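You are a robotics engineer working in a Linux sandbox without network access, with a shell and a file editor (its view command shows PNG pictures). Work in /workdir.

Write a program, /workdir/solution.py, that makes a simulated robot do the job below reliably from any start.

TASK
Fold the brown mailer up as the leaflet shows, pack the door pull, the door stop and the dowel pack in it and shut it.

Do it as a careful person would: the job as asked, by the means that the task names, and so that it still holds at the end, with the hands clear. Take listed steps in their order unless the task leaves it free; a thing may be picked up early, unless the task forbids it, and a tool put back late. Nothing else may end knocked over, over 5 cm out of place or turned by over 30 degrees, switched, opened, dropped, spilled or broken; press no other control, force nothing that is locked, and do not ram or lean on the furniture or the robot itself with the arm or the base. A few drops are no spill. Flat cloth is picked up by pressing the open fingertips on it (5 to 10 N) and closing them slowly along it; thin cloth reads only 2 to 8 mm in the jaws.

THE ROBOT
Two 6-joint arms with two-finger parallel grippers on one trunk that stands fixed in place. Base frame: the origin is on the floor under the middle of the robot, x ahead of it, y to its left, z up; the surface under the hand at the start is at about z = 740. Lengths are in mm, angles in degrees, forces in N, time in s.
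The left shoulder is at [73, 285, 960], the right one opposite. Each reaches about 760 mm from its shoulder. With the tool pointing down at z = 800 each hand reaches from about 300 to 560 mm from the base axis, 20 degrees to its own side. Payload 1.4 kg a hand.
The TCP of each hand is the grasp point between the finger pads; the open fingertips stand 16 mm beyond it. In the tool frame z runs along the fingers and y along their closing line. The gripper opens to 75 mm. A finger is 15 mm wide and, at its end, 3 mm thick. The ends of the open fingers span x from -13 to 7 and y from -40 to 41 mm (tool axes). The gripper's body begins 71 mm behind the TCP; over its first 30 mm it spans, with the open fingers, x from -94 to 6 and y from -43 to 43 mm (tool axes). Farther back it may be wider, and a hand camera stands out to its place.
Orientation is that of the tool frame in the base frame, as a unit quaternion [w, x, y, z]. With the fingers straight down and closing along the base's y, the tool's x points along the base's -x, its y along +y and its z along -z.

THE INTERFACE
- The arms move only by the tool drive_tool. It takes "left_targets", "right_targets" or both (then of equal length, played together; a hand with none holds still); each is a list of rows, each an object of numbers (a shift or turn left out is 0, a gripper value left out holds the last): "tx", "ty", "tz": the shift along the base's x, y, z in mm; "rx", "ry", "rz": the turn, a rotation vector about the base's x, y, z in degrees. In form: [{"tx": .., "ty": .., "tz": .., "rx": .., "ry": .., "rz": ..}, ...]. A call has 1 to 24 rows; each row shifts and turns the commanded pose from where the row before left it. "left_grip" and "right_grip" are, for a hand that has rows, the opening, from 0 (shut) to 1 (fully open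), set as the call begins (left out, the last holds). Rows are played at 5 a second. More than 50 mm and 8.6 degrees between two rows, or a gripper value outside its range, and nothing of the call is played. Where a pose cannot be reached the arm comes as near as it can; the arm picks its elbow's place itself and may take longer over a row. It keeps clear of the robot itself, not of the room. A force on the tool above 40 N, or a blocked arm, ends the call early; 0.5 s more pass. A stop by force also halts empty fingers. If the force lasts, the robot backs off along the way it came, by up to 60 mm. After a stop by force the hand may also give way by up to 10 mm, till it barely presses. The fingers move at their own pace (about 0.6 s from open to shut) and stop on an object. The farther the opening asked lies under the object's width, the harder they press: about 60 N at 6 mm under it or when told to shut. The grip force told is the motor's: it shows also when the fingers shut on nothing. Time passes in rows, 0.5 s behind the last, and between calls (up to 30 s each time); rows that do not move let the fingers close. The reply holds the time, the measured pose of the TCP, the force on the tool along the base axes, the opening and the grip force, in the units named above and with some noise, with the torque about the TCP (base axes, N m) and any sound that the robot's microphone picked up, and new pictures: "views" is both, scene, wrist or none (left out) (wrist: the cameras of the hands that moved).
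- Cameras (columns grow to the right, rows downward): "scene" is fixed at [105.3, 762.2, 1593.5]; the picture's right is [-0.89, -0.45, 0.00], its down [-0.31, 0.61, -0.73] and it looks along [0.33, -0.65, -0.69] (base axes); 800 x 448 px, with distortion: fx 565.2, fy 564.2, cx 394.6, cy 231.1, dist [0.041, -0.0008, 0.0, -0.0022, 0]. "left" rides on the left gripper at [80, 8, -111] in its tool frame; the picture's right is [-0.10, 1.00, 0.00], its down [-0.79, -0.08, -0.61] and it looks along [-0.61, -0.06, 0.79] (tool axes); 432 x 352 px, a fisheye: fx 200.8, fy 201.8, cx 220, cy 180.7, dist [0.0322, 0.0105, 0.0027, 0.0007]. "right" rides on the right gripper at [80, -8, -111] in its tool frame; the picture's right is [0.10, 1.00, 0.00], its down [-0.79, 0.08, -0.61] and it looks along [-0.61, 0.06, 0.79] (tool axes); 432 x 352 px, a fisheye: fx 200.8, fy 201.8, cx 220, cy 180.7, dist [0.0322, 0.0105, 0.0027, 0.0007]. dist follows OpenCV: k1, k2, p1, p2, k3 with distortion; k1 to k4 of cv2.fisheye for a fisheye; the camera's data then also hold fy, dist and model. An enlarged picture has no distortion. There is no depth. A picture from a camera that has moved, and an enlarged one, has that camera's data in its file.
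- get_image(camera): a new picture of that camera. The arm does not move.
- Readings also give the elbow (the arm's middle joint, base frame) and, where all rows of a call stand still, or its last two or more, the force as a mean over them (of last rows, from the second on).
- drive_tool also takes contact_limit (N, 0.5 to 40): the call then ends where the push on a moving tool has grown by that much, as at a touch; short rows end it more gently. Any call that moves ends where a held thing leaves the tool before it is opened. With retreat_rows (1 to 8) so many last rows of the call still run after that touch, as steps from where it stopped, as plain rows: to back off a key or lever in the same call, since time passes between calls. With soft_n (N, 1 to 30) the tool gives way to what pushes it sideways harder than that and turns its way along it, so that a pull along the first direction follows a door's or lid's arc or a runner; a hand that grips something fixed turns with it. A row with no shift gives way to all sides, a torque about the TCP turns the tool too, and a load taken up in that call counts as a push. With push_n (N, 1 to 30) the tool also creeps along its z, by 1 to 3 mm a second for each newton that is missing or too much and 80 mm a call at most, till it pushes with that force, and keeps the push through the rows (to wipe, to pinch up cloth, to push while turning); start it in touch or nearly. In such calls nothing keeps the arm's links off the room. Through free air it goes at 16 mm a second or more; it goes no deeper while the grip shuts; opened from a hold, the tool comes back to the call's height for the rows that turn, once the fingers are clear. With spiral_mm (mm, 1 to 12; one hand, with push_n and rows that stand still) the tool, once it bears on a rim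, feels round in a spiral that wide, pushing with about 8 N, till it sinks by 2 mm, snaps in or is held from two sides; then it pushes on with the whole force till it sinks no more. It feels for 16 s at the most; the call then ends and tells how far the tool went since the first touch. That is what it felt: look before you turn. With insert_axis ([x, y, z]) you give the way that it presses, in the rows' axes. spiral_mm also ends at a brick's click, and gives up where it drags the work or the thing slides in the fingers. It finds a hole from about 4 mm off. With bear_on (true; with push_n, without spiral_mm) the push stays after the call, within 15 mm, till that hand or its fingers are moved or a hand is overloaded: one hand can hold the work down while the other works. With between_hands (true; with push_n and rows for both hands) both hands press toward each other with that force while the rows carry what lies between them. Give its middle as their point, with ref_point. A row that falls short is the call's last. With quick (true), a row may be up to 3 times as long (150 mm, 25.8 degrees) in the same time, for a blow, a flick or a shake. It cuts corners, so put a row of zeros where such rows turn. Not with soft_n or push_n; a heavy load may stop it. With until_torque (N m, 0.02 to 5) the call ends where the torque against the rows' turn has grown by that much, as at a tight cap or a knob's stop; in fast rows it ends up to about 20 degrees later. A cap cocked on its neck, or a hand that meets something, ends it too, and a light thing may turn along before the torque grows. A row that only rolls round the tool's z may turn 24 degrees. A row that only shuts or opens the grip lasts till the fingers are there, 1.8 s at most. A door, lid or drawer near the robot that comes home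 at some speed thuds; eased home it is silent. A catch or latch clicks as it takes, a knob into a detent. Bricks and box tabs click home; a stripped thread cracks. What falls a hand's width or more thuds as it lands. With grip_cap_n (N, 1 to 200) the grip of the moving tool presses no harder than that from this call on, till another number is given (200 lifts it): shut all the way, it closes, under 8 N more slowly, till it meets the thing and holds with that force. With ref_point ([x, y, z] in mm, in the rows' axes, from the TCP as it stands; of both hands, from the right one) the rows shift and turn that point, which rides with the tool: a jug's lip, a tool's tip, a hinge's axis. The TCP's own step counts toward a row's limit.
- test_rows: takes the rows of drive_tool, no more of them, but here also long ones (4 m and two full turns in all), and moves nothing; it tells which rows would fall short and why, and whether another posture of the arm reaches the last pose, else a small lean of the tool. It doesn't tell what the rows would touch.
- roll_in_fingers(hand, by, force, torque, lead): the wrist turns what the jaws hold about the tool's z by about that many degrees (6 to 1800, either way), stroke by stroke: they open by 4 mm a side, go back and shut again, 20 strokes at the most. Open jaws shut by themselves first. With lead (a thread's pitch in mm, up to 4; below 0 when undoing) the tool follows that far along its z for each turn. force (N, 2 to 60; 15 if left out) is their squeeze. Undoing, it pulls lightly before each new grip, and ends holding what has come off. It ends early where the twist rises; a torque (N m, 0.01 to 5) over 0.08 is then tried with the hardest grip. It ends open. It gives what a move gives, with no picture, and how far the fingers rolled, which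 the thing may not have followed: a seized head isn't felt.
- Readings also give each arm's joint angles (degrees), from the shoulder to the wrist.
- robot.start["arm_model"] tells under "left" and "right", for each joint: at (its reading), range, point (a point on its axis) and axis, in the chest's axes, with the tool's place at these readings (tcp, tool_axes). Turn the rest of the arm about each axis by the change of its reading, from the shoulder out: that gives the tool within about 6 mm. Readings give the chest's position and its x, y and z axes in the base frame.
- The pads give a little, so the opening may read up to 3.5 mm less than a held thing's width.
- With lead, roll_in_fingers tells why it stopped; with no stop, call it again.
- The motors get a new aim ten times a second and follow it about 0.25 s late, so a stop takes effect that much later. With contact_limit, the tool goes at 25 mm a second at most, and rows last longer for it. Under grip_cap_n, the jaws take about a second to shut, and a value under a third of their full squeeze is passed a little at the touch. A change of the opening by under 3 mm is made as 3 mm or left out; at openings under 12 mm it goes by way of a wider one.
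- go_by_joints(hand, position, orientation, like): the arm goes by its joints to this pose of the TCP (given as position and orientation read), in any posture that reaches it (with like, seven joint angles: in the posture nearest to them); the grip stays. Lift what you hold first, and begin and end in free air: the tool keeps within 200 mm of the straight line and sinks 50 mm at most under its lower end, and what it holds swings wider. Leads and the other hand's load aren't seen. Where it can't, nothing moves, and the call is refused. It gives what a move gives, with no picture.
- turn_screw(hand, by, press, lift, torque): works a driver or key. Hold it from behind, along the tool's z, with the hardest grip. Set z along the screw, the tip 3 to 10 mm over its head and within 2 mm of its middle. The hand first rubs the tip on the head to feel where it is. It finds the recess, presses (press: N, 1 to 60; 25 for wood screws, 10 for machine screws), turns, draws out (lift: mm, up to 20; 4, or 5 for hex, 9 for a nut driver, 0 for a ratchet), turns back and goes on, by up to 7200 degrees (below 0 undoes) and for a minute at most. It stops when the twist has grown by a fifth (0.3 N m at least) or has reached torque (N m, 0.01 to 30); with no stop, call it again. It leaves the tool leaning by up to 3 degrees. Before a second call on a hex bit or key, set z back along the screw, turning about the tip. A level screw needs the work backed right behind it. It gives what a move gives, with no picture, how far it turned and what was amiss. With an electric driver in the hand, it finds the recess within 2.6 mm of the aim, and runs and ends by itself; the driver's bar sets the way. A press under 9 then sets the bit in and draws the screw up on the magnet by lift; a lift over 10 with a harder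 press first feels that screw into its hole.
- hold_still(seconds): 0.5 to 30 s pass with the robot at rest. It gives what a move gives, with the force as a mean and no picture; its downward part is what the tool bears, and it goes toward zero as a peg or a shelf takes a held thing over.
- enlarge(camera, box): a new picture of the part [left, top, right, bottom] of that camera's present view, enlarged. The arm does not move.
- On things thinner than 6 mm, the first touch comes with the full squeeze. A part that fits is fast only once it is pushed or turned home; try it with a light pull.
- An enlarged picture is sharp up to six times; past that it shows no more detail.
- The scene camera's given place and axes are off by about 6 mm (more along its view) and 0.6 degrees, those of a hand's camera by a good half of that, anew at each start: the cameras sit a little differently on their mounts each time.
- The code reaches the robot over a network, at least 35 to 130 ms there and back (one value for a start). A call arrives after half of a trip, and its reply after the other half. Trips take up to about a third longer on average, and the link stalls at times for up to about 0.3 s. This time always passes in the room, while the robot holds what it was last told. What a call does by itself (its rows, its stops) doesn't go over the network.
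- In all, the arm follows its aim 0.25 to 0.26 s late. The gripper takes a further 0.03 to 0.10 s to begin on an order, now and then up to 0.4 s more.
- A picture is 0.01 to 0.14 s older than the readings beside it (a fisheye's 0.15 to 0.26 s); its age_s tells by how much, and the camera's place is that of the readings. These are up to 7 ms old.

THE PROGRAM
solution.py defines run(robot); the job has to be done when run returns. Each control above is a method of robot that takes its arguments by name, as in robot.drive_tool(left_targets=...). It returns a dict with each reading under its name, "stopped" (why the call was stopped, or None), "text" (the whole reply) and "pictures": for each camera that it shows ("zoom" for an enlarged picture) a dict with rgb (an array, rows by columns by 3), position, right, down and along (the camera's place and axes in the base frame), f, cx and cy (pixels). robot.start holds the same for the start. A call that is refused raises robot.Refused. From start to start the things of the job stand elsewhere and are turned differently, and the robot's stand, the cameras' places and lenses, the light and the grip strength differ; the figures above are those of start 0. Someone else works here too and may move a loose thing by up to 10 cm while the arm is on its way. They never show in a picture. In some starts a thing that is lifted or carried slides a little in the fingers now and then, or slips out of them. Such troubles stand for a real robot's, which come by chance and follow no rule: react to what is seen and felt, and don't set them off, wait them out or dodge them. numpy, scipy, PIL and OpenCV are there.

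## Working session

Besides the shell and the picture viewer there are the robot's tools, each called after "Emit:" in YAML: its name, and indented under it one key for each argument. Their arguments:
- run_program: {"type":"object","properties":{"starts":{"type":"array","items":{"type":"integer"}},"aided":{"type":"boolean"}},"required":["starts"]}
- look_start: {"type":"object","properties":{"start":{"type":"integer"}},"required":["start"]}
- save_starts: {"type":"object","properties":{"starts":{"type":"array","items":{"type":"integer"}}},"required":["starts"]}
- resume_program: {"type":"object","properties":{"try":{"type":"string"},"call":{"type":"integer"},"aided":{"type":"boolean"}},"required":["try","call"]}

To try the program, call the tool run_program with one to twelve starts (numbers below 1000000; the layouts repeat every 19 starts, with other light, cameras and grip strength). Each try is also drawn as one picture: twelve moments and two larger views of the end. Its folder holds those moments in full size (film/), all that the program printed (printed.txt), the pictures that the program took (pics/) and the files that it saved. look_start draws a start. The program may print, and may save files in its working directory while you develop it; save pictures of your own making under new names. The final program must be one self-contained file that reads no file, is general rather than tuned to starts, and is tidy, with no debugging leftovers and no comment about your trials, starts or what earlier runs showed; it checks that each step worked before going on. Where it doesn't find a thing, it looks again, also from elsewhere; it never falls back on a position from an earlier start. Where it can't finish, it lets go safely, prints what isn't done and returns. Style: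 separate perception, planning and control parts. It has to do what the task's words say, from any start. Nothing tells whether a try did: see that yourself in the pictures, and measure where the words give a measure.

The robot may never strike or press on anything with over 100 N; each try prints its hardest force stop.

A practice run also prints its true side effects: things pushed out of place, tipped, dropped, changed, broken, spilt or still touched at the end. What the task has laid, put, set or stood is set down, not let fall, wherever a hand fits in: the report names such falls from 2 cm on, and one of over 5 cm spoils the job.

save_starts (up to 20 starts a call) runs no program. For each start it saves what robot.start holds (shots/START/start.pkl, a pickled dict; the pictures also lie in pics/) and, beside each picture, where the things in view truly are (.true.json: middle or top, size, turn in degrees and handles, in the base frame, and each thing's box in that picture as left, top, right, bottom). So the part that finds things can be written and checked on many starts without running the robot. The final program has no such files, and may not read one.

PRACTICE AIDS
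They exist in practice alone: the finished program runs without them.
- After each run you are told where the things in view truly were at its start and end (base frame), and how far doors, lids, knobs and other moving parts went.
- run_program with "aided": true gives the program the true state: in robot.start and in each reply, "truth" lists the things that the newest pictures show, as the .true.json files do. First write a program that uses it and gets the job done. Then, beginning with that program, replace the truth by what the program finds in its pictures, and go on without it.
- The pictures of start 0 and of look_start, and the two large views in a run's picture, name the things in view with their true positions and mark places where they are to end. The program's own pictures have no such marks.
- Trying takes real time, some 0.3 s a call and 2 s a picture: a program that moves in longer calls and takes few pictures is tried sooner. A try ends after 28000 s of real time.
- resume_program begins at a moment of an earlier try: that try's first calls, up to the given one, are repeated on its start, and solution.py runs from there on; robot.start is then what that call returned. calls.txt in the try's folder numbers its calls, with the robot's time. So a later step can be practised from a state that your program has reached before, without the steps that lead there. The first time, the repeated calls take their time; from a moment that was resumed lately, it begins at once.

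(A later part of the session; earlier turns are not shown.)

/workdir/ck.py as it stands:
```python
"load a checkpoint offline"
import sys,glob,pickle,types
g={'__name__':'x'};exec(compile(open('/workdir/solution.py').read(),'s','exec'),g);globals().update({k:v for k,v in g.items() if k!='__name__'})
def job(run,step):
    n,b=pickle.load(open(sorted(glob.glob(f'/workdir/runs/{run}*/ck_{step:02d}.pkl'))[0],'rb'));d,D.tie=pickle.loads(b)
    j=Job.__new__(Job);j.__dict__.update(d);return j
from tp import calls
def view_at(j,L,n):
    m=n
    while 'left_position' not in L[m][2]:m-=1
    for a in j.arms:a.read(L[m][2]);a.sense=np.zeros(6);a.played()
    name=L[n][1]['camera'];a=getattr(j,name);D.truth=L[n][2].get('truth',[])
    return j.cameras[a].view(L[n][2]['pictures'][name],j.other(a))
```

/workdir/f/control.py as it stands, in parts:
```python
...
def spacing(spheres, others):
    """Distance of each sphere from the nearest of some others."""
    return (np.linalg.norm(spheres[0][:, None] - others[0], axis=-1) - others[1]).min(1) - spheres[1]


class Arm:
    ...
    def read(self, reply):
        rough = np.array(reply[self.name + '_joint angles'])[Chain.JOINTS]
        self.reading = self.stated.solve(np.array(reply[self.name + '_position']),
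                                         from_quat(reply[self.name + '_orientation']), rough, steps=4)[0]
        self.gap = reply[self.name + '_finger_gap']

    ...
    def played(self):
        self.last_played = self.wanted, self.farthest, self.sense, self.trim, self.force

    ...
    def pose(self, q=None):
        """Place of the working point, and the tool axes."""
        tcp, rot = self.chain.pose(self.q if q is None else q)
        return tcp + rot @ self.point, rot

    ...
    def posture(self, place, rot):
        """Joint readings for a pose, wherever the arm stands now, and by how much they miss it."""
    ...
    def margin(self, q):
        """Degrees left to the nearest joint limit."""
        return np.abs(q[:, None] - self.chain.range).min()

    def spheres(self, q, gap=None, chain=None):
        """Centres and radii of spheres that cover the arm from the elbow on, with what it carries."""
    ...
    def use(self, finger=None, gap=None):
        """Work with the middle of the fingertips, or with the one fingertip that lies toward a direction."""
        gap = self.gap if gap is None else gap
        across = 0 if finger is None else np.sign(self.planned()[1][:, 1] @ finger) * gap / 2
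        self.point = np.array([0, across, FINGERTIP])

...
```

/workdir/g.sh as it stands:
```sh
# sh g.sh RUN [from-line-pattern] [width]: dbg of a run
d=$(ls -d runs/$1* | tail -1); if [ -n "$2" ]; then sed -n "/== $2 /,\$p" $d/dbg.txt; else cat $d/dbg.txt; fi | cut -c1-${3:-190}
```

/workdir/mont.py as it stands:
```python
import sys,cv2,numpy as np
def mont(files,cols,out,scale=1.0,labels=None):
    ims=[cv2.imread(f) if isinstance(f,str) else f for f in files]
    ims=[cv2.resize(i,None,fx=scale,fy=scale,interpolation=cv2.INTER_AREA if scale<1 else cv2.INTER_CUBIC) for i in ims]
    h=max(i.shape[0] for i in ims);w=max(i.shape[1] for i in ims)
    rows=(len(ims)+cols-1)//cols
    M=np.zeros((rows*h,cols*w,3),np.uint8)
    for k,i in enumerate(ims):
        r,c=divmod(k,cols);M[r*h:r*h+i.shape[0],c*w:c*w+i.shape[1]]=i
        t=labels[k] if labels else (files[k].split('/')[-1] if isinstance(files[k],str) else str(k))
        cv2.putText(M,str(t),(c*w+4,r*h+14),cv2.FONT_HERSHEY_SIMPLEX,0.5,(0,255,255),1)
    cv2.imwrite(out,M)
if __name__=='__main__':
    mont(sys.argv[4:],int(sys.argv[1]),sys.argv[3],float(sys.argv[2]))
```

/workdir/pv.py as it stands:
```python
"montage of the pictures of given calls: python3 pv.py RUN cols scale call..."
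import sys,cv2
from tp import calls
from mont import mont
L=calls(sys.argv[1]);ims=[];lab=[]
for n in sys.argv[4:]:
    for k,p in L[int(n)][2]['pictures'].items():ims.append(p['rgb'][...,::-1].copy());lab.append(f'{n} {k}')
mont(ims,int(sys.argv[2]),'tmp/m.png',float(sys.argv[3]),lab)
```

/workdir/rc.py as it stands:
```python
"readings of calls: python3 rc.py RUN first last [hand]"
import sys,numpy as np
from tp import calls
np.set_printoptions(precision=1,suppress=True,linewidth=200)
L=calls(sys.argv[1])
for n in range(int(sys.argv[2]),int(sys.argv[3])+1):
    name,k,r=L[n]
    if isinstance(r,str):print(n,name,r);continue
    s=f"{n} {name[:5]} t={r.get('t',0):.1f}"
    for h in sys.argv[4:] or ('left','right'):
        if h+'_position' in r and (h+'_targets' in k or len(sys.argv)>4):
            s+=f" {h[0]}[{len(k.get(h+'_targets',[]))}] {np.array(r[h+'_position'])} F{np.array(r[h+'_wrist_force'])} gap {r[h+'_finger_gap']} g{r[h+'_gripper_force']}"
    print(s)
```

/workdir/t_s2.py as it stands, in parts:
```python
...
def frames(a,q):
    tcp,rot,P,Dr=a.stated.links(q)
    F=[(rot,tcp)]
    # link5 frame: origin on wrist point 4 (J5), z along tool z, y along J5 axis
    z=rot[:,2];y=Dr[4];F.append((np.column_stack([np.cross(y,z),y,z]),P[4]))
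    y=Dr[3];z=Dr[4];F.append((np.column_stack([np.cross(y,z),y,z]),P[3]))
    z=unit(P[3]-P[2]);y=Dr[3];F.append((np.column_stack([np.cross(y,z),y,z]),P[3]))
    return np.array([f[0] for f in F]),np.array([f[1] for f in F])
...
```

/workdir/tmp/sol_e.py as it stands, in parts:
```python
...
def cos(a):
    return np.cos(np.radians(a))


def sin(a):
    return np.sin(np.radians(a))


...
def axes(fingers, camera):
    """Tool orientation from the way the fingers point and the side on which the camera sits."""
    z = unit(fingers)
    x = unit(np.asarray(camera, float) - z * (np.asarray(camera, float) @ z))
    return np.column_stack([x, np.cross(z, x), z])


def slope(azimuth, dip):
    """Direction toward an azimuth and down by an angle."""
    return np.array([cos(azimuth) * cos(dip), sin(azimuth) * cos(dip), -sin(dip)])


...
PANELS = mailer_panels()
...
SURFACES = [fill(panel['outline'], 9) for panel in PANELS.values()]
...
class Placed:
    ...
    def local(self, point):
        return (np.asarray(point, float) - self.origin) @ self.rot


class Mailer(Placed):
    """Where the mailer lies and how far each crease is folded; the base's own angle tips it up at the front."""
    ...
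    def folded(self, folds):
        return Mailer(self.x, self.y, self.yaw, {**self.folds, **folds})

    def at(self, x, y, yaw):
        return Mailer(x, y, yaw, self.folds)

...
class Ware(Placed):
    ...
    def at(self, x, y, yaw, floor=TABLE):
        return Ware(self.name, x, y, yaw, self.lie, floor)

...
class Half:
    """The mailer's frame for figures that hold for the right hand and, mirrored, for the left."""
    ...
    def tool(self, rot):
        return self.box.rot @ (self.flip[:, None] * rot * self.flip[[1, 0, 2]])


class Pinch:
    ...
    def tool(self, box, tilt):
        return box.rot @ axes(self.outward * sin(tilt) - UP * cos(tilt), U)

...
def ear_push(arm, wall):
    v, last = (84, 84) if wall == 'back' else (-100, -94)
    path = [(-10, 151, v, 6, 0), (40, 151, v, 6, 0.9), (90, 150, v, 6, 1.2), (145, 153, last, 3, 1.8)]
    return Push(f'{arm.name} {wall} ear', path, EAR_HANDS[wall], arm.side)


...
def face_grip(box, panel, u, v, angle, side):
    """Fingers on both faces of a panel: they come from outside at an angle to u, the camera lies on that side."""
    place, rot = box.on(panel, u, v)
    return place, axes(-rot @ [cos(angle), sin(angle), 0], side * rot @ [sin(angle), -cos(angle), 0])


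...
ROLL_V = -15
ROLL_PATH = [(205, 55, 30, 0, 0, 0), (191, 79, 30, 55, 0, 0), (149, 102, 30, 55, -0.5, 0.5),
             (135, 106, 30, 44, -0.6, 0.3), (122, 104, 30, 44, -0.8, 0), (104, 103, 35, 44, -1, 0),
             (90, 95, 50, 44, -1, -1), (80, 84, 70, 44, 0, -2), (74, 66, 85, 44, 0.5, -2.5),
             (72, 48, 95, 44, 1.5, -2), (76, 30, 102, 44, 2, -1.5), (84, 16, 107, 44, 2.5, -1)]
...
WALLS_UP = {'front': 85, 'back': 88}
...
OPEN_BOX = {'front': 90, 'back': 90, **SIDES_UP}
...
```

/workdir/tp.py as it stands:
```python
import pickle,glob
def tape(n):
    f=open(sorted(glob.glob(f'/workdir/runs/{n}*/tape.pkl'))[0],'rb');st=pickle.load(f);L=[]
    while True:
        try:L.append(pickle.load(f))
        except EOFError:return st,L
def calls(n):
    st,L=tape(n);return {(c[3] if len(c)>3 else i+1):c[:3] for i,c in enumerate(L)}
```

```bash
cd /workdir; cat > t_s7.py <<'E'
import sys
from ck import *
j=job('088_start19',8);L,R=j.arms
for a in j.arms:a.chain=a.stated;a.grip=None
def sp(a,h,qa,qh,ga,gh): return spacing(a.spheres(qa,ga),h.spheres(qh,gh)).min()
def pan(box,names): return np.vstack([s@r.T+t for n,s,(r,t) in zip(PANELS,SURFACES,box.frames.values()) if any(x in n for x in names)])
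for u,lean,fw in ((55,25,20),(55,33,20),(55,40,20),(62,33,20),(62,33,15),(50,40,20),(68,25,20)):
  out=[]
  for arm,h in((L,R),(R,L)):
    b=Mailer(440,-20*arm.side,-90-2*arm.side,WALLS_UP);half=Half(b,arm.side)
    g=face_grip(b,'front',-u*h.side,-112,-90-lean*h.side,h.side);qh,miss=h.posture(*g)
    s=min(sp(arm,h,arm.posture(half.at(uu,ROLL_V,z),half.tool(axes(slope(180,dip)*cos(fw)+V*sin(fw),-V)))[0],qh,gap,3) for uu,z,dip,gap,*_ in ROLL_PATH[8:])
    c=[]
    for gap in(3,40):
        P,S=h.spheres(qh,gap);c.append((cKDTree(pan(b.folded(OPEN_BOX),['outer','inner','top','wing','lid'])).query(P)[0]-S).min())
    c.append((cKDTree(pan(b,['front'])).query(P[38:])[0]-S[38:]).min())
    m=[h.margin(h.posture(*face_grip(Mailer(*n,WALLS_UP),'front',-u*h.side,-112,-90-lean*h.side,h.side))[0]) for n in ((440,-20*arm.side,-90-2*arm.side),(425,0,-90+16*arm.side),(400,-40,-130),(425,0,-90-16*arm.side))]
    out.append(f'{h.name} holds: spacing {s:.0f} side {c[0]:.0f}/{c[1]:.0f} palm {c[2]:.0f} margins {np.round(m)}')
  print(u,lean,fw,' | '.join(out))
E
python3 t_s7.py
```

```text
55 25 20 right holds: spacing -1 side 26/26 palm 42 margins [40. 45. 31. 38.] | left holds: spacing -8 side 26/26 palm 42 margins [40. 45. 20. 38.]
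55 33 20 right holds: spacing 14 side 20/21 palm 37 margins [34. 41. 22. 30.] | left holds: spacing 16 side 20/21 palm 37 margins [34. 41. 15. 30.]
55 40 20 right holds: spacing 26 side 14/15 palm 31 margins [30. 38. 14. 23.] | left holds: spacing 28 side 14/15 palm 31 margins [30. 38. 10. 23.]
62 33 20 right holds: spacing 20 side 14/15 palm 37 margins [34. 40. 20. 28.] | left holds: spacing 22 side 14/15 palm 37 margins [34. 40. 14. 28.]
62 33 15 right holds: spacing 26 side 14/15 palm 37 margins [34. 40. 20. 28.] | left holds: spacing 28 side 14/15 palm 37 margins [34. 40. 14. 28.]
50 40 20 right holds: spacing 22 side 17/18 palm 31 margins [31. 39. 15. 24.] | left holds: spacing 24 side 17/18 palm 31 margins [31. 39. 11. 24.]
68 25 20 right holds: spacing 8 side 14/14 palm 42 margins [38. 42. 28. 35.] | left holds: spacing 5 side 14/14 palm 42 margins [38. 42. 18. 35.]
```

```bash
cd /workdir; for s in 25 32 30; do echo == $s; sh g.sh 088_start$s 6 | grep -v '   true ' | sed '/== 8/,$d' | cut -c1-170; done
```

```text
== 25
[134] == 6 lift the front wall  t=296 cpu=14
[136] see q 0.99 383 -31 -130 d [ 0.3 -0.1] -0.2 
[149] see front/7 q 0.94 390 -33 -130 d [-2.3  3.3] -0.3 front=33(0)
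[149] == 7 lift the back wall  t=330 cpu=15
[151] see front/72 q 0.97 388 -34 -130 d [-0.1  1.9] -0.1 
[164] see back/160 base+back/100 q 0.99 389 -33 -130 d [-0.7  0.9] -0.2 back=20(20) Rbe=17(-0)
== 32
[93] == 6 lift the front wall  t=206 cpu=10
[95] see q 0.97 390 -42 -132 d [-2.3 -0.7] -0.0 
[101] STOP stopped in row 7 (right hand): the force on the tool passed its limit at 40 N (the readings are from after the stop); the commanded pose is now the measured on
[101] SETBACK a move was cut short ['lift_wall:2253', 'go:1204']
[101]  l tip [-288.9 -445.4  219.8] err [ 1.5 -0.8 -0.2] [ 0.2 -0.2  0.4] gap 21.2
[101]  r tip [ 40.6 -61.8   1.1] err [0. 0. 0.] [0. 0. 0.] gap 68.4
[102]  TRUE 392 -47 -131.6 tilt 0 
[110] see front/6 q 0.94 396 -46 -132 d [-3.4  2.9] 0.1 front=32(0)
[110] == 7 lift the back wall  t=242 cpu=11
[112] see front/55 q 0.96 393 -46 -131 d [-0.9  0.7] 0.2 
[126] see back/137 base+back/88 q 0.96 394 -45 -132 d [-2.   1.8] 1.0 back=21(20) Rbe=15(-0)
== 30
[110] == 6 lift the front wall  t=236 cpu=13
[112] see q 0.98 440 -55 -141 d [ 0.6 -1.5] -0.8 
[123] see front/35 q 0.98 441 -56 -140 d [-0.3 -0.6] -0.4 front=27(32)
[123] == 7 lift the back wall  t=267 cpu=14
[125] see front/124 q 0.95 441 -57 -141 d [0.1 0.2] -0.4 front=31(32)
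[136] see back/151 base+back/66 q 0.97 442 -56 -141 d [-0.4 -0.3] -0.8 front=30(32) back=21(20) Rbe=16(0)
```

```bash
cd /workdir; for x in "25 138 147" "32 97 101" "30 114 121" "29 0 0" ; do set -- $x; [ $2 -gt 0 ] && { echo == $1; python3 rc.py 088_start$1 $2 $3 | cut -c1-120; }; done; grep -h -B0 -A4 '== 6' runs/08[4-8]*/dbg.txt | grep -E 'front/|STOP' | cut -c1-120; grep -h -o 'front wall turns[^;]*' runs/088_start25/*.txt
```

```text
== 25
138 drive t=302.0 r[3] [273.9   7.8 776.8] F[-0.5 -1.1 -1.2] gap 75.0 g0.0
139 drive t=303.2 r[3] [272.8   9.2 777.1] F[ 0.6 -0.8 -1.1] gap 75.0 g0.1
140 drive t=304.9 r[6] [271.8   9.8 764. ] F[0.7 1.2 7.2] gap 75.0 g0.1
141 drive t=306.7 r[5] [281.    3.  764.2] F[-0.6  4.3  1.1] gap 75.0 g0.0
142 drive t=308.9 r[8] [279.5   1.5 757.1] F[ 2.7 -2.9 27. ] gap 74.4 g0.1
143 drive t=315.4 r[6] [279.4   1.6 757.1] F[ 1.  -2.1 28.1] gap 73.2 g9.2
144 drive t=320.8 r[24] [306.7 -23.6 776.4] F[-3.2 -0.9 23.9] gap 63.2 g0.1
145 drive t=323.0 r[8] [306.7 -23.6 776.4] F[-2.5 -0.6 23.4] gap 63.2 g0.1
146 drive t=324.4 r[3] [305.6 -22.2 780.7] F[-3.2 -1.1 24.9] gap 73.2 g0.1
147 drive t=327.3 r[12] [282.5   1.9 876.9] F[-0.7 -0.5 -1.6] gap 75.0 g0.1
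== 32
97 drive t=213.1 r[6] [281.2   6.7 764.9] F[1.5 0.8 7.7] gap 74.8 g0.0
98 drive t=214.7 r[5] [291.8  -0.6 765.1] F[-2.1  4.3  3.3] gap 75.0 g0.1
99 drive t=216.9 r[8] [288.2  -2.4 756.3] F[ 2.2 -1.3 28.1] gap 74.4 g0.1
100 drive t=223.6 r[6] [288.3  -1.6 756.5] F[ 1.8 -0.9 28.8] gap 73.0 g8.7
101 drive t=225.7 r[24] [295.8  -5.6 767.6] F[0.8 0.  4.3] gap 68.4 g0.0
== 30
114 drive t=242.6 r[6] [329.5  24.8 762.1] F[1.4 0.8 6.5] gap 74.6 g0.1
115 drive t=244.2 r[5] [336.4  17.7 762.9] F[-0.4  6.3  4.3] gap 74.9 g1.1
116 drive t=246.3 r[8] [333.   20.2 754.6] F[ 2.1 -1.3 27. ] gap 74.4 g0.1
117 drive t=252.9 r[6] [333.   20.2 754.6] F[ 1.  -0.2 27.7] gap 73.2 g10.4
118 drive t=258.2 r[24] [363.  -14.  780.5] F[-2.4  0.4 24.8] gap 68.9 g15.6
119 drive t=260.4 r[8] [363.  -14.1 780.5] F[-1.6  0.1 26. ] gap 68.9 g15.3
120 drive t=261.7 r[3] [362.6 -14.  782.3] F[-2.1 -0.4 25.2] gap 73.0 g0.1
121 drive t=264.7 r[12] [336.9  18.5 877.1] F[ 0.1  0.1 -1.2] gap 74.9 g0.1
[147] see front/27 q 0.99 389 -33 -127 d [-1.4  1.8] -0.5 front=27(32)
[149] see front/143 q 0.98 386 -34 -127 d [0.2 0.2] -0.2 front=32(32)
[149] see front/7 q 0.94 390 -33 -130 d [-2.3  3.3] -0.3 front=33(0)
[151] see front/72 q 0.97 388 -34 -130 d [-0.1  1.9] -0.1 
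[140] see front/28 q 0.94 419 -35 -141 d [-0.3  0.1] 0.4 front=27(32)
[142] see front/109 q 0.93 419 -35 -141 d [-0.2  0.5] 0.4 front=33(32)
[123] see front/35 q 0.98 441 -56 -140 d [-0.3 -0.6] -0.4 front=27(32)
[125] see front/124 q 0.95 441 -57 -141 d [0.1 0.2] -0.4 front=31(32)
[101] STOP stopped in row 7 (right hand): the force on the tool passed its limit at 40 N (the readings are from after th
```

```bash
cd /workdir; cat > t_p.py <<'E'
from ck import *
for run in ('088_start25','088_start32','088_start30','088_start29','088_start19','087_start0','087_start10','087_start13'):
    L=calls(run)
    try:j=job(run,7)
    except Exception as e: print(run,e);continue
    a=j.right;a.sense=np.zeros(6);a.played()
    ns=[n for n,c in L.items() if c[1].get('grip_cap_n')==12]
    for n in ns[:3]:
        out=[]
        for m in (n-3,n-2,n-1,n,n+1):
            if 'left_position' not in L[m][2]:continue
            a.read(L[m][2]);tcp,R=a.chain.pose(a.reading);b=j.box
            tips=[b.local(tcp+R@[0,s*a.gap/2,16]) for s in(1,-1)];tips.sort(key=lambda p:p[1])
            front=tips[0][1]<0
            if not front:tips=tips[::-1]
            z=R[:,2]@b.rot;out.append(f"{tips[0][2]:.1f}/{tips[1][2]:.1f} t{np.degrees(np.arcsin(z[1]))*(-1 if front else 1):.1f} r{np.degrees(np.arcsin(z[0])):.0f} g{a.gap:.0f}")
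        print(run[2:],'F' if front else 'B',' | '.join(out),L[n-1][2]['right_wrist_force'][2])
E
python3 t_p.py
```

```text
8_start25 F -3.2/7.8 t-8.4 r1 g75 | -2.6/7.9 t-8.0 r0 g75 | -5.3/-3.0 t-1.8 r1 g74 | -5.2/-3.0 t-1.7 r1 g73 | 51.8/-2.3 t58.8 r1 g63 27.0
8_start25 B -2.3/9.7 t-9.2 r1 g75 | -1.6/9.4 t-8.4 r1 g75 | -4.1/-1.7 t-1.8 r3 g74 | -4.0/-1.7 t-1.8 r2 g72 | 55.8/-1.0 t59.4 r1 g66 27.5
8_start32 F -0.9/11.1 t-9.2 r0 g75 | -0.4/11.2 t-8.9 r0 g75 | -3.9/-1.9 t-1.5 r1 g74 | -3.7/-1.7 t-1.5 r1 g73 | 18.9/1.7 t14.6 r1 g68 28.1
8_start32 B -2.9/8.7 t-9.0 r0 g75 | -1.9/9.3 t-8.6 r0 g75 | -4.8/-2.2 t-2.0 r2 g74 | -4.7/-2.3 t-2.0 r2 g71 | 57.5/0.4 t59.9 r0 g66 28.4
8_start30 F -1.9/10.2 t-9.3 r-0 g75 | -0.8/10.9 t-9.0 r-0 g75 | -5.4/-3.0 t-1.8 r1 g74 | -5.3/-3.0 t-1.8 r1 g73 | 57.5/-1.3 t58.6 r0 g69 27.0
8_start30 B -0.4/11.8 t-9.3 r-0 g75 | 0.6/12.0 t-8.8 r-0 g75 | -3.8/-1.6 t-1.7 r2 g74 | -3.6/-1.5 t-1.7 r2 g71 | 55.5/-1.1 t59.0 r1 g66 28.1
8_start29 F -2.8/9.4 t-9.3 r-0 g75 | -1.5/10.1 t-8.9 r-0 g75 | -5.4/-2.9 t-1.9 r1 g75 | -5.4/-3.0 t-1.9 r1 g72 | 56.4/-2.4 t58.6 r0 g69 26.5
8_start29 B -1.8/9.2 t-8.4 r1 g75 | -1.0/9.3 t-7.9 r0 g75 | -4.5/-2.3 t-1.7 r2 g74 | -4.6/-2.3 t-1.8 r2 g71 | 56.1/-0.7 t59.4 r0 g66 27.0
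8_start19 F 0.7/12.0 t-8.7 r0 g75 | 0.5/9.4 t-6.8 r1 g75 | -3.2/-1.1 t-1.6 r1 g75 | -2.5/-0.4 t-1.8 r0 g66 | 57.4/1.2 t59.2 r1 g66 28.2
8_start19 B -1.2/11.0 t-9.3 r-0 g75 | 0.4/12.3 t-9.1 r-1 g75 | -4.3/-1.8 t-1.9 r2 g75 | -4.2/-1.8 t-1.9 r2 g73 | 45.0/2.5 t58.0 r-1 g50 25.8
8_start19 B -1.3/11.0 t-9.4 r-0 g75 | 0.2/12.0 t-9.1 r-0 g75 | -4.5/-2.0 t-1.9 r2 g75 | -4.3/-2.0 t-1.8 r2 g73 | 44.3/2.1 t57.9 r0 g50 26.6
7_start0 F 0.2/12.3 t-9.3 r1 g75 | 0.1/11.0 t-8.3 r1 g75 | -2.9/-0.7 t-1.7 r1 g75 | -3.1/-0.9 t-1.9 r1 g67 | 56.9/-0.7 t59.1 r2 g67 27.7
7_start0 B 0.8/12.1 t-8.7 r-0 g75 | 2.4/13.3 t-8.4 r0 g75 | -4.4/-1.9 t-1.8 r2 g74 | -4.2/-1.9 t-1.9 r2 g69 | 59.0/1.9 t60.0 r-0 g66 26.8
7_start10 F -2.4/9.8 t-9.5 r-0 g74 | -1.6/11.5 t-10.1 r-0 g75 | -5.6/-3.1 t-1.9 r1 g74 | -5.6/-3.2 t-1.9 r1 g73 | 57.0/-1.9 t59.0 r-0 g69 26.8
7_start10 B -1.9/9.9 t-9.2 r-0 g74 | -1.0/11.5 t-9.6 r0 g75 | -4.6/-2.2 t-1.8 r1 g74 | -4.4/-2.2 t-1.7 r1 g73 | 41.1/-1.3 t57.7 r0 g50 28.9
7_start10 B -2.1/9.6 t-8.9 r1 g75 | -1.0/9.9 t-8.3 r0 g75 | -4.5/-2.3 t-1.7 r2 g75 | -4.4/-2.3 t-1.7 r2 g73 | 55.3/-1.4 t59.3 r1 g66 27.5
7_start13 F -0.5/11.3 t-9.1 r0 g75 | -0.0/11.5 t-8.8 r-0 g75 | -3.6/-1.8 t-1.4 r1 g75 | -3.8/-2.0 t-1.4 r1 g74 | 52.2/-0.9 t59.8 r0 g62 28.6
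7_start13 B -3.1/9.0 t-9.4 r0 g74 | -2.1/10.5 t-9.7 r-0 g75 | -5.0/-2.0 t-2.3 r1 g74 | -4.9/-2.1 t-2.2 r1 g73 | 57.4/0.5 t59.2 r0 g66 27.0
```

```bash
cd /workdir; cat > t_e.py <<'E'
from ck import *
j=job('088_start19',12);L=calls('088_start19');a=j.left
for rng,b in ((range(303,313),Mailer(424,-18,-75,{'back':84,'left back ear':-37})),(range(334,344),Mailer(420,-15,-74,{'back':86,'left back ear':-37}))):
  for n in rng:
    r=L[n][2]
    if 'left_position' not in r: continue
    for x in j.arms:x.read(r);x.sense=np.zeros(6);x.played();x.use()
    p,R=a.pose();print(n,L[n][0][:5],len(L[n][1].get('left_targets',[])),b.local(p),r['left_wrist_force'],a.gap,'| holder',b.local(j.right.pose()[0]))
print([b.local(ear_push(a,'back').at(b,x)[0]) for x in (-49,-35,0,40,90,142)])
E
python3 t_e.py; python3 pv.py 088_start19 3 1 303 313 334
```

```text
304 drive 24 [-157.   114.1   38.5] [-2.7, -0.5, 0.5] 0.0 | holder [ 54.2 -66.1  48.1]
305 drive 1 [-153.9  119.7   37.2] [-0.3, -0.2, 1.6] 0.0 | holder [ 54.2 -66.1  48.1]
306 drive 3 [-133.5  102.3   10.4] [-1.9, -0.1, 2.1] 0.0 | holder [ 54.3 -66.1  48.1]
307 drive 24 [-124.    13.9   24. ] [2.2, 0.7, -2.2] 0.0 | holder [ 53.2 -65.7  48.4]
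308 drive 15 [-65.   41.5  30.2] [-0.2, 1.5, 2.1] 0.0 | holder [ 52.3 -67.3  48.1]
309 hold_ 0 [-65.2  42.1  30.3] [-0.7, 0.3, 1.2] 0.0 | holder [ 52.3 -67.5  48.1]
310 drive 13 [-175.2   32.2   89. ] [-0.7, -0.7, -1.8] 0.0 | holder [ 54.  -66.5  48. ]
311 drive 24 [-107.2  -28.4  211.4] [-2.8, 1.7, -0.5] 0.0 | holder [ 54.  -66.4  48. ]
312 drive 1 [-107.2  -28.3  211.4] [-2.7, 2.4, -1.3] 0.0 | holder [ 54.  -66.4  48. ]
335 drive 24 [-154.9  121.6   41.4] [-1.2, 0.2, 1.1] 0.0 | holder [ 57.8 -66.5  45. ]
336 drive 1 [-153.9  120.8   37.3] [0.0, 0.7, 0.3] 0.0 | holder [ 57.8 -66.5  45. ]
337 drive 3 [-128.8   98.4   13.4] [-3.6, -0.1, 0.5] 0.0 | holder [ 57.8 -66.6  45. ]
338 drive 24 [-127.1   13.    20.7] [0.5, 2.2, -1.9] 0.0 | holder [ 56.6 -66.7  45.2]
339 drive 15 [-66.   36.5  24. ] [-1.3, 1.3, 1.6] 0.0 | holder [ 55.7 -68.6  45. ]
340 hold_ 0 [-65.5  37.6  24.3] [-1.4, 1.5, 1.6] 0.0 | holder [ 55.7 -68.7  45. ]
341 drive 13 [-176.3   29.1   86.2] [-0.7, -0.5, -0.7] 0.0 | holder [ 58.1 -67.2  44.9]
342 drive 24 [-107.8  -28.   211.6] [-1.9, 1.5, -0.7] 0.0 | holder [ 58.1 -67.1  44.9]
343 drive 1 [-107.7  -27.9  211.6] [-1.9, 1.6, -0.6] 0.0 | holder [ 58.1 -67.1  44.9]
[array([-130.7,  104. ,   18.8]), array([-139.2,   96.6,   19.3]), array([-151. ,   71.4,   21. ]), array([-144.1,   40.5,   23.2]), array([-111. ,   20.5,   24.6]), array([-69.3,  33.5,  23.7])]
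```

View /workdir/tmp/m.png

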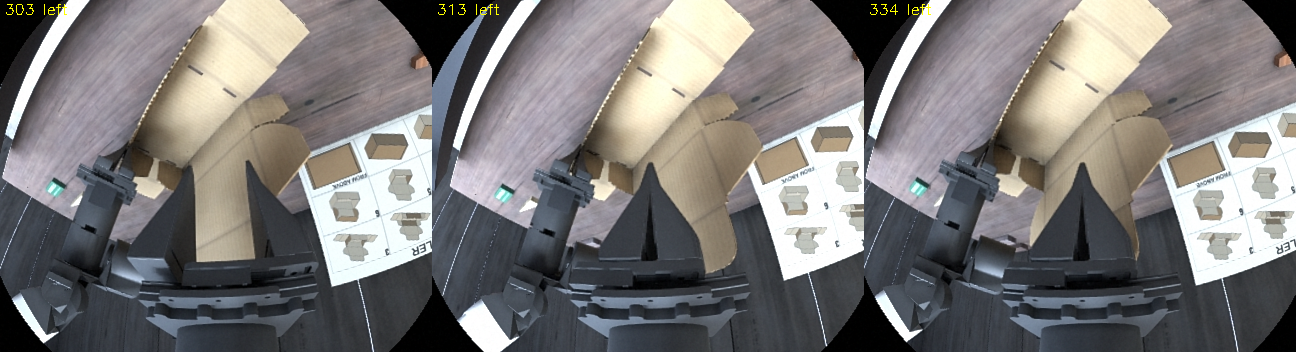

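```bash
cd /workdir; python3 - <<'E'
from tp import calls
import cv2,numpy as np
L=calls('088_start19');ims=[]
for n in (303,313,344):
    p=L[n][2]['pictures']['left']['rgb'][...,::-1];ims.append(cv2.resize(p[70:230,130:290],None,fx=2.8,fy=2.8,interpolation=cv2.INTER_CUBIC))
    print(n,[(t['name'][13:],t['now']) for t in L[n][2]['truth'] if 'ear' in t['name']])
for n in (314,323,325): print(n,[(t['name'][13:],t['now']) for t in L[n][2]['truth'] if 'ear' in t['name']])
cv2.imwrite('tmp/m.png',np.hstack(ims))
E
sh g.sh 088_start19 12 260 | grep -E '^\[32[35]\]'
```

```text
303 [('right front ear', 87.4), ('right back ear', 92.7)]
313 [('right front ear', 87.4), ('right back ear', 92.7)]
344 [('right front ear', 87.4), ('right back ear', 92.7)]
314 [('right front ear', 87.4), ('right back ear', 92.7)]
323 [('right front ear', 87.4), ('right back ear', 92.7), ('left front ear', -0.7), ('left back ear', -37.8)]
325 [('right front ear', 87.4), ('right back ear', 92.7), ('left front ear', -0.7)]
[323] see front/45 back/94 lid/54 tuck/3 Rfe/17 Rbe/16 Rw/45 Lfe/8 Lbe/3 Lw/3 q 0.99 432 -18 -74 d [0.4 3.9] 0.0 front=81(83) back=86(85) tuck=5(1) Rfe=89(87) Rbe=94(93) Lbe=-37(-38)
[325] see front/66 back/306 lid/174 tuck/19 Rfe/64 Rbe/58 Rw/50 Lfe/7 Lbe/4 Lw/10 q 0.93 429 -16 -74 d [-1.4  2. ] 0.1 front=81(83) back=87(85) tuck=10(1) Rfe=88(87) Rbe=93(93) Lbe=-37
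```

View /workdir/tmp/m.png

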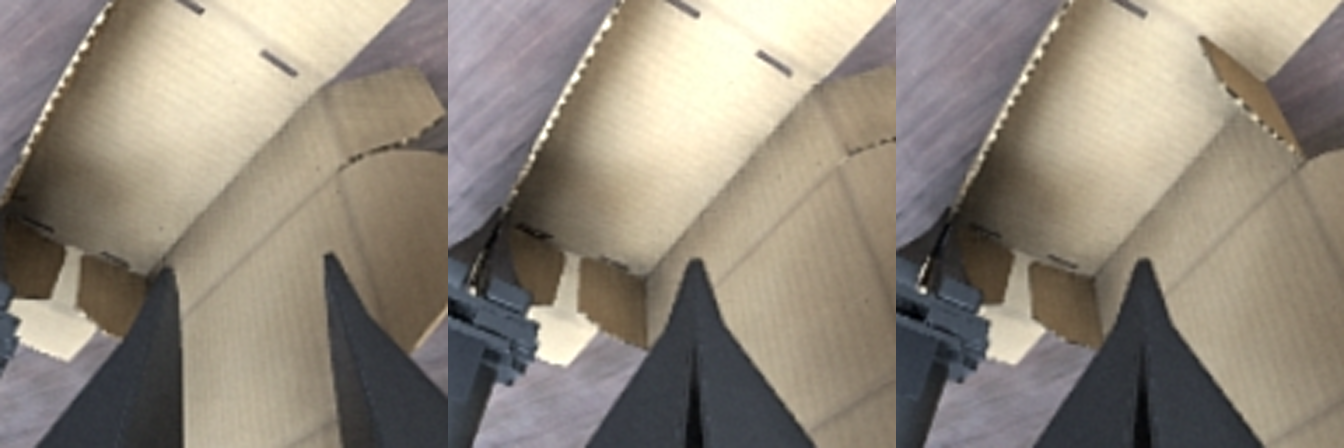

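```bash
cd /workdir; grep -n -E '^(def|class) |^    def ' f/perception.py | cut -c1-110 | tr '\n' ';' | sed 's/    def /./g; s/def //g' ; echo; sed -n '/^class View/,/^class HandCamera/p' f/perception.py; sed -n '/^class TableMap/,$p' f/perception.py
```

```text
4:class View:;7:.__init__(self, picture, place, rot, hidden, table):;10:.posed(self, place, rot):;15:.moved(self, change):;19:.project(self, points):;29:.rays(self, pixels):;37:.shows(self, pixels):;41:.sample(self, image, pixels):;44:.across(self, points, along, outward):;52:.logs(self):;56:.yellowness(self):;61:.redness(self):;66:.card(self):;72:.brightness(self):;76:.detail(self):;81:.sharpness(self):;86:gripper_solids(gap):;99:class HandCamera:;102:.__init__(self, arm, start):;111:.stated(picture):;114:.pose(self, tcp, rot, mount):;117:.view(self, picture, other):;138:.learn_table(self, views, blank):;148:table_grid(x_range, y_range, step, height=TABLE):;153:pitch(grid):;157:peaks(curves):;164:robust_step(misfit, spread, offset=0.0, weight=1.0, least=0.4):;176:search_blank(view, near=None):;200:register(view, blank):;224:sight_blank(view, blank):;230:fit_arms(sightings, blank):;237:.unpack(x):;240:.misfit(x):;258:class Edges:;261:.__init__(self, box, view):;281:.pixels(self, box):;284:.response(self, box, offsets, half):;294:.search(self, box, reach):;301:.found(self, box):;306:.support(self, box):;316:class Areas:;320:.__init__(self, box, view):;328:.depth(self, number, rot, shift):;337:.labels(self, box):;342:.support(self, box):;348:.found(self, box):;355:varied(box, names, change):;364:class MailerFit:;368:.__init__(self, guess, views, doubts, shift=12):;387:.state(self, change):;391:.scan(self, index, doubt, views, areas):;417:.refine(self, *reaches):;437:search_mailer(guess, view, reach=130):;455:fit_mailer(guess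, views, doubts, shift):;467:class TableMap:;471:.__init__(self, views, blank):;497:.area(frame, cells):;500:.inset(self, points):;505:.read(self, chart, points):;509:.clearance(self, points):;513:.elbow_room(self, points):;517:.cloud(self):;522:likeness(view, name, grid, seen):;533:silhouette(thing, eye, grid):;542:moments(points):;547:match_ware(ware, eye, grid, patch, seen):;560:patches(view, name, grid, seen):;568:sight_ware(view, name, grid, box, table):;584:find_wares(views, name, box, table, near=None):;593:.worth(sighting):;
class View:
    """A picture with the camera that took it; table is the table's colour as this camera sees it."""

    def __init__(self, picture, place, rot, hidden, table):
        self.picture, self.place, self.rot, self.hidden, self.table = picture, place, rot, hidden, table

    def posed(self, place, rot):
        view = copy.copy(self)
        view.place, view.rot = place, rot
        return view

    def moved(self, change):
        """The same picture as seen by a camera shifted and turned a little."""
        return self.posed(self.place + change[:3], from_rotvec(change[3:]) @ self.rot)

    def project(self, points):
        """Pixels of points in the room; those that the fisheye cannot see land far outside the picture."""
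        lens = self.picture
        x, y, z = np.moveaxis((points - self.place) @ self.rot, -1, 0)
        r = np.hypot(x, y) + 1e-9
        angle = np.arctan2(r, z)
        gain = angle * np.polyval([*lens['dist'][::-1], 1], angle ** 2) / r
        pixels = np.stack([lens['cx'] + lens['f'] * x * gain, lens['cy'] + lens['fy'] * y * gain], -1)
        return np.where(angle[..., None] < 1.4, pixels, -1000.0)

    def rays(self, pixels):
        """Directions in the room through some pixels."""
        lens, angles = self.picture, np.linspace(0, 1.5, 200)
        x, y = (pixels[:, 0] - lens['cx']) / lens['f'], (pixels[:, 1] - lens['cy']) / lens['fy']
        r = np.hypot(x, y) + 1e-9
        angle = np.interp(r, angles * np.polyval([*lens['dist'][::-1], 1], angles ** 2), angles)
        return np.c_[x / r * np.sin(angle), y / r * np.sin(angle), np.cos(angle)] @ self.rot.T

    def shows(self, pixels):
        """Which pixels lie in the picture and are not covered by the robot."""
        return map_coordinates((~self.hidden).view(np.uint8), [pixels[..., 1], pixels[..., 0]], order=0) > 0

    def sample(self, image, pixels):
        return map_coordinates(image, [pixels[..., 1], pixels[..., 0]], order=1)

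    def across(self, points, along, outward):
        """Pixels of points on edges, and the normals of those edges in the picture."""
        pixels = self.project(points)
        tangent = self.project(points + along) - pixels
        normal = tangent[:, ::-1] * [1, -1] / (np.linalg.norm(tangent, axis=1)[:, None] + 1e-9)
        return pixels, normal * np.sign(((self.project(points + outward) - pixels) * normal).sum(1))[:, None]

    @cached_property
    def logs(self):
        return np.log(gaussian_filter(self.picture['rgb'].astype(np.float32), (0.8, 0.8, 0)) + 12)

    @cached_property
    def yellowness(self):
        """High on card and pale wood, about zero on the table, the floor and the robot, in light and in shade."""
        return (self.logs - self.table) @ np.float32([-0.3, 1.3, -1])

    @cached_property
    def redness(self):
        """About zero on the table, above that on red wood, below it on everything grey, yellow or green."""
        return (self.logs - self.table) @ np.float32([1, -1.45, 0.45])

    @cached_property
    def card(self):
        """From -1 where the picture surely shows no card to 1 where it has the colour of card."""
        telling = (self.picture['rgb'][..., 1] < 250) & ~self.hidden
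        return np.clip((self.yellowness - 0.085) / 0.04, -1, 1) * telling

    @cached_property
    def brightness(self):
        return np.ascontiguousarray(self.logs[..., 1])

    @cached_property
    def detail(self):
        """The brightness without its soft changes, such as those at the rims of shadows."""
        return self.brightness - gaussian_filter(self.brightness, 2.0)

    @cached_property
    def sharpness(self):
        """High on sharp steps in brightness and on the fluted edges of card."""
        return np.sqrt(gaussian_filter(self.detail ** 2, 1.2))


def gripper_solids(gap):
    """Point sets in the tool frame whose hulls hold the fingers and the gripper's body."""
    profile = [(0, -6, 2.5), (20, -20, 6), (40, -38, 13), (55, -58, 18), (68, -90, 22), (74, -94, 24)]
    solids = [[(x, s * y, FINGERTIP - h) for h, back, thick in (lower, upper)
               for x in np.linspace(back, 6.5, 5) for y in (gap / 2, gap / 2 + thick)]
              for s in (1, -1) for lower, upper in zip(profile, profile[1:])]
    wide = max(48, gap / 2 + 24)
    for half, ends in ((wide, (-57, -74)), (45, (-60, -100))):
        solids.append([(x, y, z) for x in (-94, -40, 6.5) for y in np.linspace(-half, half, 7) for z in ends])
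    solids.append([(-44 + 32 * cos(a), 32 * sin(a), z) for a in range(0, 360, 30) for z in (-100, -150, -200)])
    return [np.array(solid, float) for solid in solids]


class HandCamera:
class TableMap:
    """The extent of the table, and the tall things that stand on it."""
    STEP = 5

    def __init__(self, views, blank):
        self.grid = table_grid((60, 1100), (-850, 850), self.STEP)
        votes, count = np.zeros((2, *self.grid.shape[:2]))
        middle = np.linalg.norm(self.grid - blank.origin, axis=-1) < 600
        for view in views:
            pixels = view.project(self.grid)
            seen = view.shows(pixels)
            bare = (np.abs(view.sample(view.redness, pixels)) < 0.055) & (view.sample(view.yellowness, pixels) < 0.11)
            light = view.sample(view.brightness, pixels)
            bare &= seen & (light > np.median(light[bare & seen & middle]) - 0.5)
            votes, count = votes + bare, count + seen
        bare = cv2.medianBlur((votes > 0.45 * count).view(np.uint8), 3)
        card = cv2.dilate((panel_at(blank.local(self.grid)) >= 0).view(np.uint8), np.ones((5, 5), np.uint8)) > 0
        parts = label(cv2.morphologyEx(bare * ~card, cv2.MORPH_OPEN, np.ones((7, 7), np.uint8)))[0]
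        beside = np.unique(parts[distance_transform_edt(~card) < 4])
        cells = self.grid[np.isin(parts, beside[beside > 0])]
        self.frame = min((Placed(0, 0, yaw) for yaw in np.arange(-9, 9, 0.5)), key=lambda f: self.area(f, cells))
        self.low, self.high = np.percentile(self.frame.local(cells)[:, :2], [0.3, 99.7], axis=0)
        other = (bare == 0) & ~card & (self.inset(self.grid) > 30)
        other = cv2.morphologyEx(other.view(np.uint8), cv2.MORPH_CLOSE, np.ones((3, 3), np.uint8))
        parts = label(cv2.morphologyEx(other, cv2.MORPH_OPEN, np.ones((3, 3), np.uint8)))[0]
        large = np.flatnonzero(np.bincount(parts.ravel())[1:] * self.STEP ** 2 > 25000) + 1
        self.tall = binary_fill_holes(np.isin(parts, large))
        self.clear, self.bare = (distance_transform_edt(free) * self.STEP for free in (~self.tall, parts == 0))

    @staticmethod
    def area(frame, cells):
        return np.diff(np.percentile(frame.local(cells)[:, :2], [0.3, 99.7], axis=0), axis=0).prod()

    def inset(self, points):
        """How far points lie within the table's edges."""
        local = self.frame.local(points)[..., :2]
        return np.minimum(local - self.low, self.high - local).min(-1)

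    def read(self, chart, points):
        cells = (points - self.grid[0, 0])[..., :2] / self.STEP
        return map_coordinates(chart, np.moveaxis(cells, -1, 0), order=1, mode='nearest')

    def clearance(self, points):
        """How far points lie from the foot of anything tall."""
        return self.read(self.clear, points)

    def elbow_room(self, points):
        """How far points lie from anything that lay on the table, other than the mailer."""
        return self.read(self.bare, points)

    def cloud(self):
        rim = self.tall & (distance_transform_edt(self.tall) < 1.5)
        return (self.grid[rim][::2] + np.arange(0, 281, 14)[:, None, None] * UP).reshape(-1, 3)


def likeness(view, name, grid, seen):
    """Which cells of a level grid differ in colour from the table around them as a ware does."""
    pixels, window, contrast = view.project(grid), 2 * int(60 / pitch(grid)) + 1, []
    for image in (view.redness, view.yellowness):
        values = view.sample(image, pixels)
        levels = np.clip(128.5 + 250 * np.where(seen, values, np.median(values[seen])), 0, 255).astype(np.uint8)
        contrast.append(values - (cv2.medianBlur(levels, window) - 128.0) / 250)
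    ratio = (contrast[0] + 1j * contrast[1]) / complex(*WARES[name]['tint'])
    return (ratio.real > 0.5) & (ratio.real < 2) & (np.abs(ratio.imag) < 0.7 * ratio.real) & seen


def silhouette(thing, eye, grid):
    """Which cells of a level grid the faces of a thing cover, seen from an eye."""
    shape, step = np.zeros(grid.shape[:2], np.uint8), pitch(grid)
    for face in thing.faces():
        face = eye + (face - eye) * ((eye[2] - grid[0, 0, 2]) / np.maximum(eye[2] - face[:, 2], 20))[:, None]
        cv2.fillPoly(shape, [np.round(16 * (face - grid[0, 0])[:, 1::-1] / step).astype(np.int32)], 1, shift=4)
    return shape > 0


def moments(points):
    """Middle of some points, and the heading of their length."""
    return points.mean(0), heading(np.linalg.eigh(np.cov(points[:, :2].T))[1][:, 1])


def match_ware(ware, eye, grid, patch, seen):
    """Shift and turn a ware till its silhouette lies like a patch of a grid; also gives how well they agree."""
    middle, length = moments(grid[patch])
    for _ in range(4):
        shape = silhouette(ware, eye, grid) & seen
        if shape.sum() < 30:
            return 0, ware
        centre, axis = moments(grid[shape])
        ware = ware.at(*(ware.origin + middle - centre)[:2], ware.yaw + wrap(length - axis, 180), ware.origin[2])
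    shape = silhouette(ware, eye, grid) & seen
    return (shape & patch).sum() / (shape | patch).sum(), ware


def patches(view, name, grid, seen):
    """The patches of a level grid that have about the colour and the size of a ware."""
    alike = likeness(view, name, grid, seen).view(np.uint8)
    parts = label(cv2.morphologyEx(alike, cv2.MORPH_CLOSE, np.ones((3, 3), np.uint8)))[0]
    areas = np.bincount(parts.ravel()) * pitch(grid) ** 2
    return [binary_fill_holes(parts == i) & seen for i in range(1, len(areas)) if 600 < areas[i] < 12000]


def sight_ware(view, name, grid, box, table):
    """For each patch in a view that could be a ware on the table, how well it matches and how the ware would lie."""
    off_card = distance_transform_edt(~silhouette(box, view.place, grid)) * pitch(grid)
    seen = view.shows(view.project(grid)) & (off_card > 6) & (table.clearance(grid) > 6) & (table.inset(grid) > -30)
    sightings = []
    for patch in patches(view, name, grid, seen) if seen.any() else []:
        (middle, length), matches = moments(grid[patch]), []
        for lie, end in product(WARES[name]['lies'], (0, 180)):
            score, ware = match_ware(Ware(name, *middle[:2], length + end, lie), view.place, grid, patch, seen)
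            shape = silhouette(ware, view.place, grid)
            visible = min(1, 1.2 * (shape & seen).sum() / max(shape.sum(), 1))
            matches.append((score * visible * (0.96 if lie else 1), ware))
        sightings.append(max(matches, key=lambda match: match[0]))
    return [sighting for sighting in sightings if sighting[0] > 0.62]


def find_wares(views, name, box, table, near=None):
    """The ways in which a ware may lie on the table, first those on which most views agree."""
    if near is None:
        grid = table_grid((120, 830), (-750, 750), 3, TABLE + 8)
    else:
        grid = table_grid((near.x - 190, near.x + 190), (near.y - 190, near.y + 190), 1.25, TABLE + 8)
    sightings = [(score, ware) for view in views for score, ware in sight_ware(view, name, grid, box, table)
                 if table.clearance(ware.cloud()).min() > 12]

    def worth(sighting):
        score, ware = sighting
        return score + sum(s - 0.6 for s, other in sightings if np.linalg.norm(other.origin - ware.origin) < 30)

    found = []
    for _, ware in sorted(sightings, key=worth, reverse=True):
        if all(np.linalg.norm(other.origin - ware.origin) > 60 for other in found):
            found.append(ware)
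    return found
```

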